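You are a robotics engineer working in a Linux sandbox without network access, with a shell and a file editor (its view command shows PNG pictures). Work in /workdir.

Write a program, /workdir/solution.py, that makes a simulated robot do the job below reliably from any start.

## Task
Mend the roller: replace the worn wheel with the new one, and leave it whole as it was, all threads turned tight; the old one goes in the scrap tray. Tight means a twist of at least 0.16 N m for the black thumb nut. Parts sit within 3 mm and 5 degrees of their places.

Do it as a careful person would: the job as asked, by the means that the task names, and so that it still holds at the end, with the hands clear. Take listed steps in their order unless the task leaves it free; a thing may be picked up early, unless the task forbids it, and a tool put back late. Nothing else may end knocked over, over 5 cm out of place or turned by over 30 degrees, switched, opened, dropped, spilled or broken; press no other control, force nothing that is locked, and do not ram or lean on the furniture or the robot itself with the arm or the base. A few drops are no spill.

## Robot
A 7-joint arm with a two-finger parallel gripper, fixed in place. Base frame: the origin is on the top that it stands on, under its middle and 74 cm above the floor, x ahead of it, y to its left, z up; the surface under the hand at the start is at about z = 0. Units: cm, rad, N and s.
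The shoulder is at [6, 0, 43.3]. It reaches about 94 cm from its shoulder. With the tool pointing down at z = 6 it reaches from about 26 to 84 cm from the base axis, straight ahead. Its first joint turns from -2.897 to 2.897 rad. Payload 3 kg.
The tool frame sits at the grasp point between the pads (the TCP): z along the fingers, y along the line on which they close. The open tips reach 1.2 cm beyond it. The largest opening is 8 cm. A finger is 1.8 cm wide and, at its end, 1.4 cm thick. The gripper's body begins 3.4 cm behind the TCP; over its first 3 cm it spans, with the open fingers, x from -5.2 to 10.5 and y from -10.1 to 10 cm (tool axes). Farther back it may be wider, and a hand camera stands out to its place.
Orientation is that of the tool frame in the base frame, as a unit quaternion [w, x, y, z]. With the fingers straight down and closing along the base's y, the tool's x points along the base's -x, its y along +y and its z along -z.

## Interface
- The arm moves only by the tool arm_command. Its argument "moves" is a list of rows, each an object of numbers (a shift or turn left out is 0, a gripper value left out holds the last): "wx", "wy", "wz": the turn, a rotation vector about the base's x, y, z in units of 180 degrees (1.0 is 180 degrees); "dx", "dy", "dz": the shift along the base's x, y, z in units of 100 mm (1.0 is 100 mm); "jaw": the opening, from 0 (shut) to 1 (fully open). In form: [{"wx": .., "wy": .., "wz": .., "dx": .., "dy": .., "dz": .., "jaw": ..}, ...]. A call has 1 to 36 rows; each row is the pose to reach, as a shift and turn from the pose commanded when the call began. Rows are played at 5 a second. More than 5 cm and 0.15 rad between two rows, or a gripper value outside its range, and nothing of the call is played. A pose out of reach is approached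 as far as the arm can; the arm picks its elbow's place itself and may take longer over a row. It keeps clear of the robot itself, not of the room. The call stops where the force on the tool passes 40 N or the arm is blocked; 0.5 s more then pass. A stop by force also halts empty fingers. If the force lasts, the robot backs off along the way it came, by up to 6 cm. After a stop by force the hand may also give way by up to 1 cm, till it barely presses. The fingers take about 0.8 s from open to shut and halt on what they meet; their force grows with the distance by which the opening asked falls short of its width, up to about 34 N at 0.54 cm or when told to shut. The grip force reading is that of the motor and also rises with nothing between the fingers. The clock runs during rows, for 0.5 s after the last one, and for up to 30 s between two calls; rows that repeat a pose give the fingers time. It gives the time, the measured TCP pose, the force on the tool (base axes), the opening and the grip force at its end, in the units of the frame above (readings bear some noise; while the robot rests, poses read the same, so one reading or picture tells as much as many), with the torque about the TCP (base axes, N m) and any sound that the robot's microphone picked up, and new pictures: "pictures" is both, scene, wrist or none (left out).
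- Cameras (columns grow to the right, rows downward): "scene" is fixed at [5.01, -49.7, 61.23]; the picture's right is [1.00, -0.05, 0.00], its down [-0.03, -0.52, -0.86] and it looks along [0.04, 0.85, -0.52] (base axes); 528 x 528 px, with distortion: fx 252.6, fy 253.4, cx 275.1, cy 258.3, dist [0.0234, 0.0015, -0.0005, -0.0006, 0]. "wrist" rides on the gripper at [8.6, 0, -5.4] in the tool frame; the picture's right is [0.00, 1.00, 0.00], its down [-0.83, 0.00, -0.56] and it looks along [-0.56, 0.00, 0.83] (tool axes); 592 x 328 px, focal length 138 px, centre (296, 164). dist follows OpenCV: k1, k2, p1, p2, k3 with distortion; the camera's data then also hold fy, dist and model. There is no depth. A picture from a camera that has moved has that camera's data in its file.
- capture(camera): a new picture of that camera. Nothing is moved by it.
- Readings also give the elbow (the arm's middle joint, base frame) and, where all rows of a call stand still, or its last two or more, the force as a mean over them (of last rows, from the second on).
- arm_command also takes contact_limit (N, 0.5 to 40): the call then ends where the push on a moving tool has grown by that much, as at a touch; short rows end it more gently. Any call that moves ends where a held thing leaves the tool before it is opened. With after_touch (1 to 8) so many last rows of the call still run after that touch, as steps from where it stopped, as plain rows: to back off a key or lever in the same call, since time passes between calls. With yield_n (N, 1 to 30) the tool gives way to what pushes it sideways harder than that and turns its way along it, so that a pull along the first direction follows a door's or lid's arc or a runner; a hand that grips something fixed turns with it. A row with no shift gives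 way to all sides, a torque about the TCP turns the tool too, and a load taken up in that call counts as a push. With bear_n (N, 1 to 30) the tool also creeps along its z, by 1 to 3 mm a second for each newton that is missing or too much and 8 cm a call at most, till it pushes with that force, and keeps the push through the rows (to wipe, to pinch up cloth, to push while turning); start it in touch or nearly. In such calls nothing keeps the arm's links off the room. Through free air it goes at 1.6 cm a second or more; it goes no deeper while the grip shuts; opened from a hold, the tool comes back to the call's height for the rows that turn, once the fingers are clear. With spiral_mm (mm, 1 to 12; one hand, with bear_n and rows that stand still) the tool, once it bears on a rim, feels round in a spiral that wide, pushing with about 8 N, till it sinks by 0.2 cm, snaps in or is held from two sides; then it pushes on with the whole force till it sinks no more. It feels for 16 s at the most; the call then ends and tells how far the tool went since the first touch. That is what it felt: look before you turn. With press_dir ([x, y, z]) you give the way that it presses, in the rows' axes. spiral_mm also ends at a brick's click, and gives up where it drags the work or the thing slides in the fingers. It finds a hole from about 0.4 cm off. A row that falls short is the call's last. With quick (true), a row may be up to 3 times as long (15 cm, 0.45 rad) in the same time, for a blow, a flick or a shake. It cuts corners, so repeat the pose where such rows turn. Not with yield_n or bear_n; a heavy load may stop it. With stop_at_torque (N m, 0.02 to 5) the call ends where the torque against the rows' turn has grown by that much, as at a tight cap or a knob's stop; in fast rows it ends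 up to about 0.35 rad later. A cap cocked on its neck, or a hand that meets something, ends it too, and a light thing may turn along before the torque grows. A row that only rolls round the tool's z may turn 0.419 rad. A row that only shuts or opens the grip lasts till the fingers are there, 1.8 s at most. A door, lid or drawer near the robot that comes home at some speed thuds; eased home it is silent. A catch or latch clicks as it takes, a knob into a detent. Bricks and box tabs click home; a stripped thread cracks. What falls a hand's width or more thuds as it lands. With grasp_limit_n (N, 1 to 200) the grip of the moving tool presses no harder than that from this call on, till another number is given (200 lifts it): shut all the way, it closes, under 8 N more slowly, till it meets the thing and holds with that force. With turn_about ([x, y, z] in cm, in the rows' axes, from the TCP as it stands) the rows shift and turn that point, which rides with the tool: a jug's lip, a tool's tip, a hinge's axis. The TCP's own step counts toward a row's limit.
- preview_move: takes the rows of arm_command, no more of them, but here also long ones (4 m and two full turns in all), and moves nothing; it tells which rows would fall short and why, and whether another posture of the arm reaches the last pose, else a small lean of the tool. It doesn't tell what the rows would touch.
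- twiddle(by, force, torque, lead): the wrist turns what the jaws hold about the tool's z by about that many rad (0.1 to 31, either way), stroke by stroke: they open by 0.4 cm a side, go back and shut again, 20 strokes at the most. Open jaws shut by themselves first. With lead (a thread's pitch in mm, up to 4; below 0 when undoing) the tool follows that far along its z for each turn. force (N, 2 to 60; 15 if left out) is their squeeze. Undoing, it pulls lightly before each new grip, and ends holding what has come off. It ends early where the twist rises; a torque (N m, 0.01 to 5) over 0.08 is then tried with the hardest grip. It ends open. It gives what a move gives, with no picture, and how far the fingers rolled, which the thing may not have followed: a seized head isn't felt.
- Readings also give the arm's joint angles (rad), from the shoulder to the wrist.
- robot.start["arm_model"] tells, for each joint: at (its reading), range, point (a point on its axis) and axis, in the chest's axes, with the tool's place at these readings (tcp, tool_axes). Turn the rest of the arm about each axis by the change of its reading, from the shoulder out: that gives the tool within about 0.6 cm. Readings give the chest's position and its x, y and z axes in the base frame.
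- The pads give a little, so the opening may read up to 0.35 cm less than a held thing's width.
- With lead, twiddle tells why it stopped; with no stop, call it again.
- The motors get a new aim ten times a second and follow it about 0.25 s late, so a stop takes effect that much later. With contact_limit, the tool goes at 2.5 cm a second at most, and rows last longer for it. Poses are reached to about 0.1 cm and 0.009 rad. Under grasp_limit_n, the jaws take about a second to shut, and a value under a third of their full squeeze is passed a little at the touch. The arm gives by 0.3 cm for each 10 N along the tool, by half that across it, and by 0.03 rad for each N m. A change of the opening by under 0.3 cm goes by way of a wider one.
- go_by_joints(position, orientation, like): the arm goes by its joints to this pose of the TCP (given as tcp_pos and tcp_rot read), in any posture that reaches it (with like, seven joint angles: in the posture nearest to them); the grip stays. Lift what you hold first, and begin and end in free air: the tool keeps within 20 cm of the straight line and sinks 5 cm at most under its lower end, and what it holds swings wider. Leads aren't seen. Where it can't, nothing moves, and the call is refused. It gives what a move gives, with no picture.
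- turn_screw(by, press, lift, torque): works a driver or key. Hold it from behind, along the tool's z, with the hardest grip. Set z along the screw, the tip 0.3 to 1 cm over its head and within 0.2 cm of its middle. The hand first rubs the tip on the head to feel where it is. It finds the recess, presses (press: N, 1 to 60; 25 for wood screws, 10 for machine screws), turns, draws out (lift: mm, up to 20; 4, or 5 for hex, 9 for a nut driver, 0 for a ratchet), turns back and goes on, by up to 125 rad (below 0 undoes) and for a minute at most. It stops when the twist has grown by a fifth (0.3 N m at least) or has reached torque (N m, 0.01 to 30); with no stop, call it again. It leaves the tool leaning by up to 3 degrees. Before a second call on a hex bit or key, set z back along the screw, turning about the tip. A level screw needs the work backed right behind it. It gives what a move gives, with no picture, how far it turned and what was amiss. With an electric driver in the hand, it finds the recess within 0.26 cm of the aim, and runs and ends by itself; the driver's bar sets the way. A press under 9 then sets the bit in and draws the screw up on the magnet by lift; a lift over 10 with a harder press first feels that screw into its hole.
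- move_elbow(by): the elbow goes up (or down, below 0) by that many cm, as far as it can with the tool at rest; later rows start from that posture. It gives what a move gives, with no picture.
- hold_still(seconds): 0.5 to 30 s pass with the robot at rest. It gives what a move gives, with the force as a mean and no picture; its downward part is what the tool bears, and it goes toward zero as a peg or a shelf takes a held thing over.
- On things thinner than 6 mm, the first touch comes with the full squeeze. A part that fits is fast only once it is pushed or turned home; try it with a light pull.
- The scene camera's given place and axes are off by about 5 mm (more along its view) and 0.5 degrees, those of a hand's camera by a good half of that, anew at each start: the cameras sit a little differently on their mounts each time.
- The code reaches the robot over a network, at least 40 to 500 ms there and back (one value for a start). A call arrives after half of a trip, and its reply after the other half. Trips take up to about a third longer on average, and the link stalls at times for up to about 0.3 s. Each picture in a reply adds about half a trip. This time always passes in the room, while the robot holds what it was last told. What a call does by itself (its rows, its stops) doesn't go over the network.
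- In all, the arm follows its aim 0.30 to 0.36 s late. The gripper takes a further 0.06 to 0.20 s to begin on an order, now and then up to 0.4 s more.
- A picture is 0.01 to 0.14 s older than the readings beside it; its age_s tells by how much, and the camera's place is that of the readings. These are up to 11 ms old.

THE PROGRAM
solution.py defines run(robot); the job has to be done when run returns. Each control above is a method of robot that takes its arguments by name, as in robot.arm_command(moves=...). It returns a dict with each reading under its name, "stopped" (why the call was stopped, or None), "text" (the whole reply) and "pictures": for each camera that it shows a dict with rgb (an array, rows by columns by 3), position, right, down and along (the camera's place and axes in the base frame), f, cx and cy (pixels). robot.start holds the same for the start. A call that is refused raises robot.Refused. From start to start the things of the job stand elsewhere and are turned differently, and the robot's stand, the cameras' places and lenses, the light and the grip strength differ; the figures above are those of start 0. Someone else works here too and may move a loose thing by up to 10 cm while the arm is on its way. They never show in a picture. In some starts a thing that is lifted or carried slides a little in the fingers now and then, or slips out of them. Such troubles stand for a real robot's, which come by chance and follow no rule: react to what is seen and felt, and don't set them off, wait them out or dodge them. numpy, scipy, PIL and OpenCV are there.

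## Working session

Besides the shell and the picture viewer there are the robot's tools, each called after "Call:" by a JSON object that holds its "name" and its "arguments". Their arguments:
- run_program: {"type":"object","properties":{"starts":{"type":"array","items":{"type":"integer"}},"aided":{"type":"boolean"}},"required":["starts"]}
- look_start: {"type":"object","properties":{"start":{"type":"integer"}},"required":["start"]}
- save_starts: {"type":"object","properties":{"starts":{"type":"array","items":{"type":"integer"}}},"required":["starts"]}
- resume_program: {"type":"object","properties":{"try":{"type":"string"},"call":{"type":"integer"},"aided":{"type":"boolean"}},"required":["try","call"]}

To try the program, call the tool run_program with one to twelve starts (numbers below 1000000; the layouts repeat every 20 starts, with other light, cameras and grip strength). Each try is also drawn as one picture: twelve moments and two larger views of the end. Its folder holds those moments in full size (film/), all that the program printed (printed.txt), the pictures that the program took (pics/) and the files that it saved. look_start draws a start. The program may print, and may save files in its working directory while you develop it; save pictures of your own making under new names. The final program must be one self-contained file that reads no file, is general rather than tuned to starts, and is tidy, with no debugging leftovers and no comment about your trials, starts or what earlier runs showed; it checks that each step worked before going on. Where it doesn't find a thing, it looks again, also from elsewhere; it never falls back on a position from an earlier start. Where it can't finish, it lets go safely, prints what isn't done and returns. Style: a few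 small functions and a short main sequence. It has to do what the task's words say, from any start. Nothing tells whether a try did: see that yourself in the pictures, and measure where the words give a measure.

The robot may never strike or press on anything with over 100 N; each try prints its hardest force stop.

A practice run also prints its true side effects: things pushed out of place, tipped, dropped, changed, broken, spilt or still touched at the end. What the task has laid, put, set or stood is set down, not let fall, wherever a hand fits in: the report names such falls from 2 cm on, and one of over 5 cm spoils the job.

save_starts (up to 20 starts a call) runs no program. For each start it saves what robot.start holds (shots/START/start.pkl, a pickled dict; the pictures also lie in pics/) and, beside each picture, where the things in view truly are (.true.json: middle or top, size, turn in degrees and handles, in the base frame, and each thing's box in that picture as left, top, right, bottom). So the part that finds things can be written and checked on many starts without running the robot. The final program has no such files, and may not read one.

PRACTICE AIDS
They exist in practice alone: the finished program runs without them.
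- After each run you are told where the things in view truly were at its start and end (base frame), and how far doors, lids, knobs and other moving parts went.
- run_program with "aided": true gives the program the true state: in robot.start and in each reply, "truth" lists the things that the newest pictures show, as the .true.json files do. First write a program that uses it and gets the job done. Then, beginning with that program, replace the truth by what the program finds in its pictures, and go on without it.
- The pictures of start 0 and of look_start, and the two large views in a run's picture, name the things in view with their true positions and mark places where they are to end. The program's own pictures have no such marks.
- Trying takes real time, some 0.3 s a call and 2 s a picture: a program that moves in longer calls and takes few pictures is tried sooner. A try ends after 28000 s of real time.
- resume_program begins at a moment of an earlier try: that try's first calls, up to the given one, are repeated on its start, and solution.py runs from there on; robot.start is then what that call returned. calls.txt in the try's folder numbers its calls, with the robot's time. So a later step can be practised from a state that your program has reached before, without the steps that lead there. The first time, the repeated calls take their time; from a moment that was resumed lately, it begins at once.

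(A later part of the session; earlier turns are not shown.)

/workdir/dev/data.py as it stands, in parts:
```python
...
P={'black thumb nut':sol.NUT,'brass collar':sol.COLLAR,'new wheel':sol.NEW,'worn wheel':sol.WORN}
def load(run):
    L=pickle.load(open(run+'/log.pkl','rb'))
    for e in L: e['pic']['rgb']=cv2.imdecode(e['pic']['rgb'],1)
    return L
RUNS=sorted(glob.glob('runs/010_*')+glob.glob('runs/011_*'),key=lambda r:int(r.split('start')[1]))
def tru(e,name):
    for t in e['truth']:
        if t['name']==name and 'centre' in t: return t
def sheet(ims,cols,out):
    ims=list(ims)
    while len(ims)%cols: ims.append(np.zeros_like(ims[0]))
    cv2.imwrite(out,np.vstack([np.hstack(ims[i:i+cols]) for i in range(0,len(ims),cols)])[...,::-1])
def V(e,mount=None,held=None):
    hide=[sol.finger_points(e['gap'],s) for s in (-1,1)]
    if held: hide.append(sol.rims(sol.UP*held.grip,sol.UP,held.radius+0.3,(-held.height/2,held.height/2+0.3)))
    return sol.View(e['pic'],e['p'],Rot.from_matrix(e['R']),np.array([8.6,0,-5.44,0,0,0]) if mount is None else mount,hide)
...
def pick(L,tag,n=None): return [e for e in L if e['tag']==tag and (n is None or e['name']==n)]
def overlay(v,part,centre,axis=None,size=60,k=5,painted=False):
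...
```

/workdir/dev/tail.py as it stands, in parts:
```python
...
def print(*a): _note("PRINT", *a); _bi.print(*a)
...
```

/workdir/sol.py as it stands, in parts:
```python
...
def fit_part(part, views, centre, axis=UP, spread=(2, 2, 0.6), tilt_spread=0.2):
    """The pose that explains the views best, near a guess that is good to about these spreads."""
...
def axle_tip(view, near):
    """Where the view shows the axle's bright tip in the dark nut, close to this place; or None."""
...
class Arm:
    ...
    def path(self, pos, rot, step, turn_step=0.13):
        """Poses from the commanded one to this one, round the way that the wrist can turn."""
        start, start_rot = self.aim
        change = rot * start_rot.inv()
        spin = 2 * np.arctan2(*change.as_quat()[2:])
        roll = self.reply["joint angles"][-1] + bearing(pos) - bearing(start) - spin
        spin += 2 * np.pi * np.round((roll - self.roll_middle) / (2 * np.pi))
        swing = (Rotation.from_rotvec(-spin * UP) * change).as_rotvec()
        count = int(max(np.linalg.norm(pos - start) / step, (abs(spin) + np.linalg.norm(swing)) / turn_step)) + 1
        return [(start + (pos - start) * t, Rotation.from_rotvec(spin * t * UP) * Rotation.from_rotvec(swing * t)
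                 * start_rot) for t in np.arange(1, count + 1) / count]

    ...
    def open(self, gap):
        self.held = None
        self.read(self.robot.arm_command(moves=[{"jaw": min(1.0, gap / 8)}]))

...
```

```bash
cd /workdir && cut -c1-230 runs/012_start0/log.txt | sed 's/ F \[[^]]*\]//' | awk 'NR<200' | cut -c1-170
```

```text
1 survey>locate_tray>rise 3 1.4 [46.02, 22.43, 31.98] gap 8.01  
2 survey>locate_tray>look_from 6 3.3 [46.05, 22.44, 32.07] gap 8.01  
3 survey>locate_tray>look_from>look PIC
    find_tray Tray(centre=array([46.62,  7.03]), yaw=np.float64(2.2689280275926285), match=np.float32(0.8772895))
4 survey>look_from 8 6.3 [41.94, 6.4, 31.96] gap 8.01  
5 survey>look_from>look PIC
6 survey>look_from 9 9.0 [46.67, 6.98, 31.96] gap 8.01  
7 survey>look_from>look PIC
    spot_roller [53.54 20.95]
    find_tray Tray(centre=array([46.42,  7.23]), yaw=np.float64(2.2689280275926285), match=np.float32(0.89347106))
8 survey>look_from 21 14.2 [53.52, 20.94, 32.01] gap 8.01  
9 survey>look_from>look PIC
10 survey>look_from 18 18.7 [53.6, 21.0, 31.95] gap 8.01  
11 survey>look_from>look PIC
12 survey>look_from 10 21.6 [53.7, 21.02, 22.0] gap 8.01  
13 survey>look_from>look PIC
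14 survey>look_from 5 23.6 [53.57, 20.82, 14.69] gap 8.01  
15 survey>look_from>look PIC
16 survey>look_from 14 27.3 [53.59, 20.94, 14.56] gap 8.01  
17 survey>look_from>look PIC
18 survey>look_from 23 32.8 [53.61, 20.96, 14.6] gap 8.01  
19 survey>look_from 3 34.1 [53.61, 20.97, 14.6] gap 8.01  
20 survey>look_from>look PIC
    calibrate (array([53.59, 21.34]), array([ 8.63,  0.06, -5.64,  0.  ,  0.  , -0.  ]))
21 recover>rise 5 36.2 [53.55, 20.98, 17.1] gap 8.01  
22 fetch>take_off>travel 15 39.9 [53.53, 20.94, 17.0] gap 8.01  
23 fetch>take_off>travel 3 41.2 [53.59, 21.31, 17.01] gap 8.01  
24 fetch>take_off>open 1 42.6 [53.59, 21.3, 17.01] gap 5.21  
25 fetch>take_off 3 44.7 [53.58, 21.21, 14.38] gap 5.21  
26 fetch>take_off 8 47.0 [53.56, 21.33, 12.38] gap 5.21  
27 fetch>take_off>unscrew>work twiddle 110.5 [53.59, 21.31, 12.69] gap 4.49 -13.456 
28 fetch>take_off>unscrew>work twiddle 175.7 [53.59, 21.32, 12.94] gap 4.49 -12.566 
29 fetch>take_off>unscrew>work twiddle 237.4 [53.7, 21.39, 13.78] gap 2.85 -12.566 it has come off its thread and is still held
30 fetch>take_off>grip>close_on 1 238.9 [53.7, 21.39, 13.77] gap 2.85  
31 fetch>take_off 4 240.5 [53.49, 21.33, 14.73] gap 2.85  
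32 park>travel>rise 3 241.8 [53.4, 21.27, 17.02] gap 2.85  
33 park>travel 23 247.2 [53.52, 21.34, 16.94] gap 2.85  
34 park>travel 8 249.5 [53.42, 21.42, 17.05] gap 2.85  
35 park>travel 9 252.0 [43.82, 37.55, 16.98] gap 2.85  
36 park>look PIC
37 park 3 253.5 [43.81, 37.55, 16.96] gap 2.85  
38 park>set_down 7 260.3 [43.88, 37.69, 2.92] gap 2.85  
39 park>set_down 17 262.6 [43.97, 37.76, 1.61] gap 2.85  stopped in row 9: the force on the tool changed by as much a
40 park>set_down>open 1 263.9 [43.97, 37.75, 1.6] gap 4.16  
41 park>set_down>rise 6 265.9 [43.84, 37.67, 5.58] gap 4.16  
42 recover>rise 14 269.4 [43.83, 37.7, 17.04] gap 4.16  
43 fetch>take_off>travel 5 271.1 [43.86, 37.72, 17.0] gap 4.16  
44 fetch>take_off>travel 9 273.6 [53.57, 21.13, 17.0] gap 4.16  
45 fetch>take_off>open 1 275.2 [53.57, 21.14, 17.0] gap 4.38  
46 fetch>take_off 4 277.9 [53.63, 21.34, 12.89] gap 4.38  
47 fetch>take_off 8 280.2 [53.53, 21.34, 10.93] gap 4.38  
48 fetch>take_off>grip>close_on 1 282.6 [53.54, 21.34, 10.94] gap 2.11  
49 fetch>take_off 10 285.3 [53.46, 21.39, 14.62] gap 2.11  
50 park>travel>rise 3 286.6 [53.52, 21.34, 17.01] gap 2.11  
51 park>travel 5 288.3 [53.58, 21.31, 17.0] gap 2.11  
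52 park>travel 9 290.8 [44.03, 37.7, 17.12] gap 2.11  
53 park>look PIC
54 park 5 292.7 [39.25, 32.93, 16.9] gap 2.11  
55 park>set_down 7 299.6 [39.05, 32.95, 2.8] gap 2.11  
56 park>set_down 17 302.1 [39.13, 32.94, 1.32] gap 2.11  stopped in row 10: the force on the tool changed by as much 
57 park>set_down>open 1 303.2 [39.13, 32.94, 1.32] gap 3.44  
58 park>set_down>rise 7 305.3 [39.2, 32.88, 5.19] gap 3.44  
59 recover>rise 14 308.8 [39.1, 32.91, 16.94] gap 3.44  
60 fetch>take_off>travel 5 310.5 [39.07, 32.93, 17.04] gap 3.44  
61 fetch>take_off>travel 9 313.1 [53.36, 21.44, 16.88] gap 3.44  
62 fetch>take_off>open 1 314.4 [53.36, 21.45, 16.88] gap 7.44  
63 fetch>take_off 4 317.8 [53.5, 21.55, 11.27] gap 7.44  
64 fetch>take_off 8 320.1 [53.55, 21.34, 9.36] gap 7.44  
65 fetch>take_off>grip>close_on 1 322.6 [53.54, 21.33, 9.35] gap 5.14  
66 fetch>take_off 15 326.3 [53.49, 21.25, 15.6] gap 5.14  
67 scrap>travel>rise 3 327.6 [53.32, 21.26, 17.06] gap 5.14  
68 scrap>travel 5 329.4 [53.51, 21.36, 23.99] gap 5.14  
69 scrap>look_for_tray>look PIC
    find_tray Tray(centre=array([46.62,  7.43]), yaw=np.float64(2.2689280275926285), match=np.float32(0.8482786))
70 scrap>plan>reaches PREVIEW every row is in reach
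71 scrap>travel 6 331.7 [53.52, 21.3, 24.07] gap 5.14  
72 scrap>travel 8 334.0 [46.48, 7.43, 24.21] gap 5.14  
73 scrap>travel 5 335.7 [46.44, 7.44, 17.02] gap 5.14  
74 scrap 6 340.5 [46.44, 7.47, 7.73] gap 5.14  
75 scrap>look_for_tray>look PIC
    find_tray Tray(centre=array([46.42,  6.83]), yaw=np.float64(2.2689280275926285), match=np.float32(0.44171312))
76 scrap>set_down 4 343.3 [46.43, 7.52, 4.2] gap 5.14  
77 scrap>set_down 17 345.8 [46.42, 7.43, 2.74] gap 5.14  stopped in row 9: the force on the tool changed by as much a
78 scrap>set_down>open 1 347.1 [46.41, 7.44, 2.74] gap 6.46  
79 scrap>set_down>rise 7 349.2 [46.38, 7.52, 6.78] gap 6.46  
80 scrap>look PIC
    fit worn wheel 1 [46.83  7.37  1.19] tilt 3 match 0.76
81 recover>rise 13 352.8 [46.53, 7.52, 16.91] gap 6.46  
82 fetch>find>vantages>travel 8 355.1 [53.69, 21.38, 17.08] gap 6.46  
83 fetch>find>vantages>travel 6 357.0 [53.59, 21.39, 17.1] gap 6.46  
84 fetch>find>vantages>travel 3 358.3 [53.59, 21.39, 17.11] gap 6.46  
85 fetch>find>vantages>look PIC
    fit new wheel 1 [48.2  23.35  1.74] tilt 11 match 0.88
86 fetch>find>plan>reaches PREVIEW every row is in reach
87 fetch>find>travel 12 362.0 [53.51, 21.34, 17.09] gap 6.46  
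88 fetch>find>travel 6 363.9 [44.32, 26.02, 17.22] gap 6.46  
89 fetch>find>look PIC
    fit new wheel 2 [48.2  23.34  1.76] tilt 12 match 0.85
90 fetch>pick_up>plan>reaches PREVIEW every row is in reach
91 fetch>pick_up>travel 3 365.7 [44.34, 25.99, 17.1] gap 6.46  
92 fetch>pick_up>open 1 367.3 [44.34, 25.99, 17.1] gap 6.85  
93 fetch>pick_up 6 372.7 [47.05, 24.31, 6.96] gap 6.85  
94 fetch>pick_up>look PIC
    fit new wheel 2 [48.25 23.29  1.76] tilt 11 match 0.83
95 fetch>pick_up 3 374.4 [47.36, 23.99, 5.95] gap 6.85  
96 fetch>pick_up 13 377.7 [47.93, 23.45, 2.83] gap 6.85  
97 fetch>pick_up>grip>close_on 1 379.4 [47.93, 23.46, 2.83] gap 4.95  
98 fetch>pick_up>rise 6 381.3 [47.05, 23.97, 5.82] gap 4.95  
99 mount>slide_on>travel>rise 6 383.2 [44.31, 25.84, 17.23] gap 4.95  
100 mount>slide_on>travel 12 386.3 [44.29, 25.98, 17.11] gap 4.95  
101 mount>slide_on>travel 6 388.2 [53.42, 21.25, 17.04] gap 4.95  
102 mount>slide_on 4 389.8 [53.55, 21.36, 15.76] gap 4.95  
103 mount>slide_on 23 392.1 [53.45, 21.22, 14.54] gap 4.95  stopped in row 9: the force on the tool changed by as much a
104 mount>slide_on>work 3 397.9 [53.51, 21.4, 13.22] gap 4.95  stopped in row 3: it sank and bears again, or is held from t
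105 mount>slide_on>work 3 401.1 [53.62, 21.44, 12.04] gap 4.95  stopped in row 3: it sank and bears again, or is held from t
106 mount>slide_on>work 3 411.5 [53.58, 21.34, 9.35] gap 4.94  stopped in row 3: it sank and bears again, or is held from t
107 mount>slide_on>open 1 412.6 [53.58, 21.34, 9.34] gap 6.74  
108 mount>look_at_axle 8 415.0 [53.6, 21.29, 14.96] gap 6.74  
109 mount>look_at_axle>look PIC
    fit new wheel 1 [53.67 21.32  8.16] tilt 4 match 0.89
110 recover>rise 5 416.9 [53.6, 21.31, 17.02] gap 6.74  
111 fetch>find>vantages>travel 5 418.7 [53.49, 21.48, 17.0] gap 6.74  
112 fetch>find>vantages>travel 9 421.2 [39.08, 32.84, 16.9] gap 6.74  
113 fetch>find>vantages>look PIC
    fit brass collar 1 [39.14 32.94  0.79] tilt 11 match 0.80
114 fetch>find>plan>reaches PREVIEW every row is in reach
115 fetch>find>travel 3 423.0 [39.1, 32.83, 16.9] gap 6.74  
116 fetch>find>look PIC
    fit brass collar 2 [39.13 32.93  0.85] tilt 14 match 0.78
117 fetch>pick_up>plan>reaches PREVIEW every row is in reach
118 fetch>pick_up>travel 3 424.9 [39.09, 32.83, 16.9] gap 6.74  
119 fetch>pick_up>open 1 426.6 [39.09, 32.83, 16.89] gap 3.78  
120 fetch>pick_up 6 432.3 [39.12, 32.95, 5.4] gap 3.78  
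121 fetch>pick_up>look PIC
    fit brass collar 2 [39.18 32.97  0.6 ] tilt 0 match 0.78
122 fetch>pick_up 3 433.9 [39.14, 33.07, 4.45] gap 3.78  
123 fetch>pick_up 13 437.2 [39.14, 33.05, 1.47] gap 3.78  
124 fetch>pick_up>grip>close_on 1 438.7 [39.12, 33.07, 1.4] gap 2.12  
125 fetch>pick_up>rise 5 440.4 [39.19, 32.99, 4.44] gap 2.12  
126 mount>slide_on>travel>rise 7 442.5 [39.34, 33.06, 16.99] gap 2.12  
127 mount>slide_on>travel 5 444.3 [39.15, 33.02, 17.03] gap 2.12  
128 mount>slide_on>travel 9 446.8 [53.48, 21.49, 17.11] gap 2.12  
129 mount>slide_on 5 448.5 [53.59, 21.38, 14.55] gap 2.12  
130 mount>slide_on 23 453.0 [53.62, 21.38, 10.98] gap 2.12  stopped in row 20: the force on the tool changed by as much 
131 mount>slide_on>open 1 454.1 [53.62, 21.38, 10.97] gap 3.84  
132 mount>look_at_axle 7 456.2 [53.59, 21.35, 15.08] gap 3.84  
133 mount>look_at_axle>look PIC
    fit brass collar 1 [53.59 21.36 10.33] tilt 28 match 0.55
134 recover>rise 5 458.2 [53.58, 21.41, 17.04] gap 3.84  
135 fetch>find>vantages>travel 5 459.9 [53.59, 21.36, 16.93] gap 3.84  
136 fetch>find>vantages>travel 9 462.4 [44.07, 37.78, 16.98] gap 3.84  
137 fetch>find>vantages>look PIC
    fit thumb nut 1 [43.93 37.79  0.82] tilt 5 match 0.86
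138 fetch>find>plan>reaches PREVIEW every row is in reach
139 fetch>find>travel 3 464.3 [43.99, 37.77, 16.99] gap 3.84  
140 fetch>find>look PIC
    fit thumb nut 2 [43.95 37.8   0.79] tilt 3 match 0.86
141 fetch>pick_up>plan>reaches PREVIEW every row is in reach
142 fetch>pick_up>travel 3 466.2 [43.99, 37.76, 17.1] gap 3.84  
143 fetch>pick_up>open 1 467.3 [43.99, 37.76, 17.1] gap 4.64  
144 fetch>pick_up 6 473.0 [43.83, 37.42, 5.76] gap 4.64  
145 fetch>pick_up>look PIC
    fit thumb nut 2 [43.96 37.8   0.79] tilt 4 match 0.87
146 fetch>pick_up 3 474.6 [43.78, 37.55, 4.74] gap 4.64  
147 fetch>pick_up 13 477.9 [44.02, 37.68, 1.67] gap 4.64  
148 fetch>pick_up>grip>close_on 1 480.2 [44.13, 37.68, 1.67] gap 2.84  
149 fetch>pick_up>rise 5 481.9 [43.92, 37.68, 4.62] gap 2.84  
150 mount>slide_on>travel>rise 7 484.1 [43.94, 37.64, 17.11] gap 2.84  
151 mount>slide_on>travel 5 485.8 [44.07, 37.73, 17.0] gap 2.84  
152 mount>slide_on>travel 9 488.3 [53.64, 21.28, 16.93] gap 2.84  
153 mount>slide_on 5 490.0 [53.57, 21.3, 14.89] gap 2.84  
154 mount>slide_on 13 492.6 [53.63, 21.36, 13.31] gap 2.84  stopped in row 10: the force on the tool changed by as much 
155 mount>slide_on>work 3 499.5 [53.64, 21.36, 13.3] gap 2.83  stopped in row 3: it sank and bears again, or is held from t
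156 mount>slide_on>open 1 500.6 [53.63, 21.35, 13.29] gap 4.55  
157 mount>tighten 3 502.0 [53.65, 21.46, 13.08] gap 4.55  
158 mount>tighten>work twiddle 569.0 [53.61, 21.3, 12.93] gap 4.47 18.151 
159 mount>tighten>work twiddle 633.4 [53.59, 21.29, 12.65] gap 4.43 15.708 
160 mount>tighten>work twiddle 668.8 [53.62, 21.35, 12.56] gap 4.44 3.543 the twist at the wrist rose to the torque asked for
161 mount>tighten>work twiddle 681.3 [53.61, 21.36, 12.54] gap 4.46 0.0 the twist at the wrist rose to the torque asked for
162 mount>look_from 3 682.7 [53.7, 21.19, 15.06] gap 4.46  
163 mount>look_from>look PIC
164 rise 8 685.1 [53.38, 21.43, 32.09] gap 4.46  
PRINT Done.
```

View /workdir/runs/012_start0/film.png

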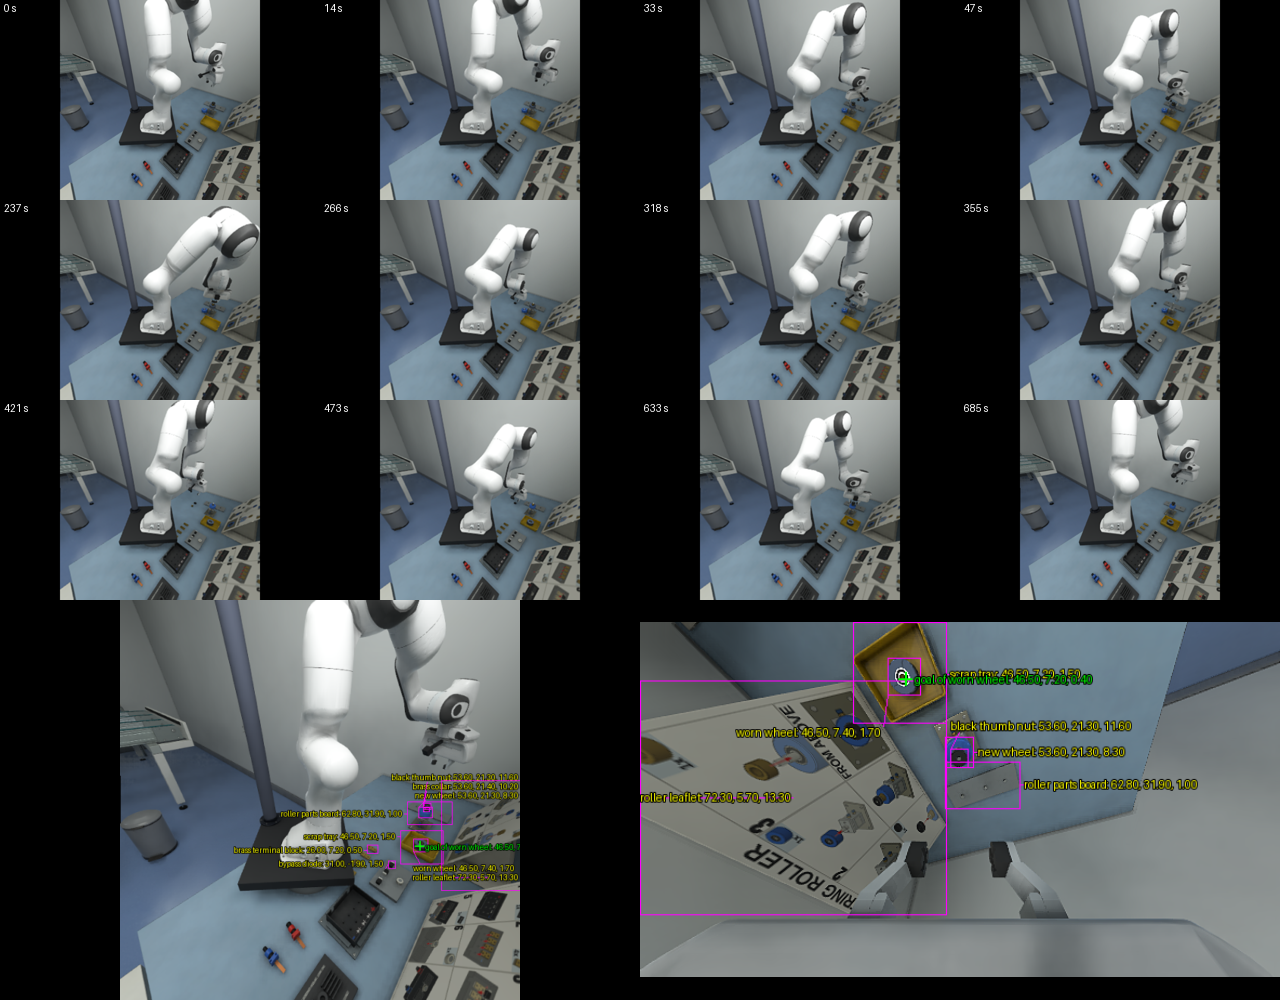

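```bash
cd /workdir && cat > dev/t8.py <<'E'
import sys; sys.path.insert(0,'dev')
from data import *
L=pickle.load(open(sys.argv[1]+'/log.pkl','rb')); last=None
for i,(name,kw,d,where) in enumerate(L):
    if 'elbow' in d and (last is None or np.linalg.norm(np.subtract(d['elbow'],last))>7):
        last=d['elbow']; print(i,where,d['elbow'],d['joint angles'])
E
python3 dev/t8.py runs/012_start0
cat > dev/t9.py <<'E'
import sys; sys.path.insert(0,'dev')
from data import *
M=pickle.load(open('dev/mounts.pkl','rb')); ims=[]
for r in RUNS:
    L=load(r); c=np.array(tru(pick(L,'cal')[0],'black thumb nut')['centre'][:2]); o=[]
    for tag,n in (('mounted','new wheel'),('mounted','brass collar'),('stack','brass collar'),('stack','worn wheel'),('mounted','black thumb nut')):
        e=pick(L,tag,n)[0]; v=V(e,M[r]); part=P[n]
        p=sol.fit_part(part,[v],np.r_[c,part.seat],sol.UP,(0.02,0.02,1.0),0.01)
        o.append('%s dz %.2f m %.2f |'%(n[:5],p.centre[2]-part.seat,p.match))
        if len(ims)<30: ims.append(overlay(v,part,p.centre,p.axis,70,2,painted=True))
    tip=sol.axle_tip(v,c)
    print(r[-7:],*o,tip[:2]-c)
sheet(ims,10,'v/a.png')
E
python3 dev/t9.py
```

```text
0  [11.55, 3.2, 75.23] [0.468, -0.066, 0.044, 2.51, 0.005, 0.698, 0.508]
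4 survey>look_from [2.33, -2.03, 75.55] [0.284, -0.382, -0.117, 2.787, -0.063, 0.738, 0.068]
8 survey>look_from [15.29, 4.72, 74.22] [0.625, 0.068, -0.209, 2.297, 0.016, 0.778, -2.965]
12 survey>look_from [19.74, 9.91, 71.1] [0.798, 0.298, -0.368, 2.321, 0.206, 0.552, -0.108]
16 survey>look_from [21.12, 17.4, 66.35] [1.045, 0.559, -0.56, 2.267, 0.667, 0.476, 1.075]
18 survey>look_from [25.39, 8.87, 67.95] [0.426, 0.459, -0.01, 2.307, 0.019, 0.372, -1.445]
27 fetch>take_off>unscrew>work [31.34, -4.27, 63.33] [-0.377, 0.703, 0.714, 2.213, -0.916, 0.564, -3.353]
33 park>travel [26.43, 3.15, 68.91] [-0.005, 0.438, 0.387, 2.302, -0.361, 0.457, -0.803]
35 park>travel [23.28, 11.62, 68.39] [0.473, 0.442, 0.281, 2.267, -0.262, 0.461, 0.251]
38 park>set_down [28.95, 17.1, 59.21] [0.604, 0.812, 0.124, 2.114, -0.375, 0.237, 0.342]
42 recover>rise [23.37, 11.75, 68.65] [0.482, 0.442, 0.276, 2.264, -0.257, 0.464, 0.248]
46 fetch>take_off [27.85, 6.72, 66.71] [0.26, 0.515, 0.136, 2.285, -0.185, 0.353, 0.171]
52 park>travel [23.19, 11.67, 68.55] [0.489, 0.442, 0.269, 2.258, -0.251, 0.469, 0.244]
55 park>set_down [27.04, 17.28, 61.22] [0.661, 0.737, 0.047, 2.332, -0.398, 0.08, 0.379]
59 recover>rise [20.42, 9.86, 70.91] [0.468, 0.314, 0.276, 2.494, -0.243, 0.354, 0.243]
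63 fetch>take_off [28.3, 7.64, 65.84] [0.283, 0.557, 0.115, 2.271, -0.188, 0.325, 0.178]
68 scrap>travel [20.44, 5.22, 72.13] [0.218, 0.236, 0.199, 2.327, -0.082, 0.586, 0.098]
72 scrap>travel [13.1, 1.45, 75.05] [0.134, -0.03, 0.049, 2.691, 0.005, 0.482, 0.274]
73 scrap>travel [20.1, 2.29, 72.61] [0.136, 0.201, 0.04, 2.679, -0.024, 0.264, 0.297]
74 scrap [28.51, 3.95, 66.74] [0.166, 0.524, 0.005, 2.588, -0.047, 0.03, 0.314]
81 recover>rise [20.45, 2.51, 72.67] [0.147, 0.206, 0.031, 2.674, -0.019, 0.262, 0.304]
82 fetch>find>vantages>travel [24.51, 7.27, 69.03] [0.353, 0.401, 0.063, 2.311, -0.056, 0.433, 0.565]
87 fetch>find>travel [20.79, 13.79, 69.02] [0.956, 0.436, -0.492, 2.396, -0.295, 0.23, 1.396]
93 fetch>pick_up [21.59, 20.82, 62.88] [1.065, 0.693, -0.457, 2.414, -0.307, 0.009, 1.618]
99 mount>slide_on>travel>rise [15.78, 14.69, 70.93] [1.264, 0.344, -0.618, 2.553, -0.396, 0.234, 1.663]
100 mount>slide_on>travel [20.68, 8.35, 71.11] [0.45, 0.291, 0.127, 2.513, -0.091, 0.34, 0.283]
104 mount>slide_on>work [26.91, 7.95, 67.02] [0.339, 0.497, 0.07, 2.299, -0.11, 0.335, 0.124]
112 fetch>find>vantages>travel [20.13, 10.45, 71.05] [0.545, 0.309, 0.206, 2.498, -0.185, 0.347, 0.215]
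120 fetch>pick_up [25.59, 16.25, 63.63] [0.674, 0.654, 0.054, 2.377, -0.293, 0.115, 0.307]
126 mount>slide_on>travel>rise [20.03, 10.58, 71.01] [0.543, 0.312, 0.209, 2.487, -0.185, 0.356, 0.215]
129 mount>slide_on [26.28, 7.64, 67.84] [0.325, 0.464, 0.084, 2.302, -0.11, 0.375, 0.126]
144 fetch>pick_up [27.31, 16.77, 61.37] [0.634, 0.724, 0.106, 2.168, -0.274, 0.264, 0.272]
150 mount>slide_on>travel>rise [22.64, 12.18, 68.42] [0.555, 0.433, 0.208, 2.264, -0.194, 0.463, 0.211]
164 rise [15.52, 4.35, 74.52] [0.337, 0.065, 0.089, 2.297, -0.014, 0.778, 0.056]
_start1 new w dz -0.05 m 0.90 | brass dz -0.14 m 0.61 | brass dz -0.28 m 0.69 | worn  dz -0.06 m 0.81 | black dz 0.01 m 0.80 | [-0.02  0.06]
_start2 new w dz -0.02 m 0.90 | brass dz -0.01 m 0.59 | brass dz -0.18 m 0.70 | worn  dz -0.14 m 0.79 | black dz 0.07 m 0.79 | [ 0.03 -0.02]
_start3 new w dz 0.04 m 0.90 | brass dz -0.11 m 0.62 | brass dz -0.18 m 0.70 | worn  dz -0.11 m 0.83 | black dz 0.09 m 0.80 | [0.02 0.06]
_start4 new w dz 0.04 m 0.90 | brass dz -0.22 m 0.64 | brass dz -0.25 m 0.69 | worn  dz -0.03 m 0.81 | black dz 0.08 m 0.83 | [0.01 0.  ]
_start5 new w dz -0.05 m 0.90 | brass dz -0.16 m 0.61 | brass dz -0.21 m 0.70 | worn  dz -0.12 m 0.82 | black dz 0.03 m 0.81 | [ 0.   -0.05]
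_start6 new w dz -0.04 m 0.90 | brass dz -0.20 m 0.61 | brass dz -0.20 m 0.70 | worn  dz -0.06 m 0.83 | black dz -0.01 m 0.80 | [-0.06  0.05]
_start7 new w dz 0.04 m 0.90 | brass dz -0.06 m 0.62 | brass dz -0.15 m 0.69 | worn  dz -0.02 m 0.80 | black dz 0.10 m 0.80 | [0.05 0.05]
_start8 new w dz 0.06 m 0.91 | brass dz 0.01 m 0.60 | brass dz -0.14 m 0.70 | worn  dz -0.00 m 0.82 | black dz 0.08 m 0.80 | [0.06 0.05]
_start9 new w dz -0.01 m 0.90 | brass dz -0.11 m 0.63 | brass dz -0.10 m 0.69 | worn  dz -0.08 m 0.81 | black dz -0.05 m 0.80 | [ 0.1  -0.09]
start10 new w dz -0.01 m 0.90 | brass dz -0.16 m 0.63 | brass dz -0.12 m 0.71 | worn  dz -0.07 m 0.80 | black dz 0.09 m 0.83 | [0.06 0.02]
start11 new w dz -0.02 m 0.90 | brass dz -0.08 m 0.59 | brass dz -0.23 m 0.69 | worn  dz -0.12 m 0.79 | black dz 0.09 m 0.78 | [-0.  0.]
start12 new w dz -0.05 m 0.90 | brass dz -0.14 m 0.58 | brass dz -0.19 m 0.62 | worn  dz -0.07 m 0.84 | black dz 0.07 m 0.79 | [0.   0.01]
start13 new w dz 0.04 m 0.90 | brass dz -0.05 m 0.61 | brass dz -0.23 m 0.70 | worn  dz -0.07 m 0.83 | black dz 0.05 m 0.84 | [-0.    0.02]
start15 new w dz -0.02 m 0.90 | brass dz -0.11 m 0.60 | brass dz -0.22 m 0.70 | worn  dz -0.17 m 0.79 | black dz 0.10 m 0.81 | [0.02 0.05]
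start19 new w dz -0.01 m 0.90 | brass dz -0.13 m 0.61 | brass dz -0.19 m 0.68 | worn  dz -0.06 m 0.83 | black dz 0.07 m 0.82 | [0.01 0.03]
```

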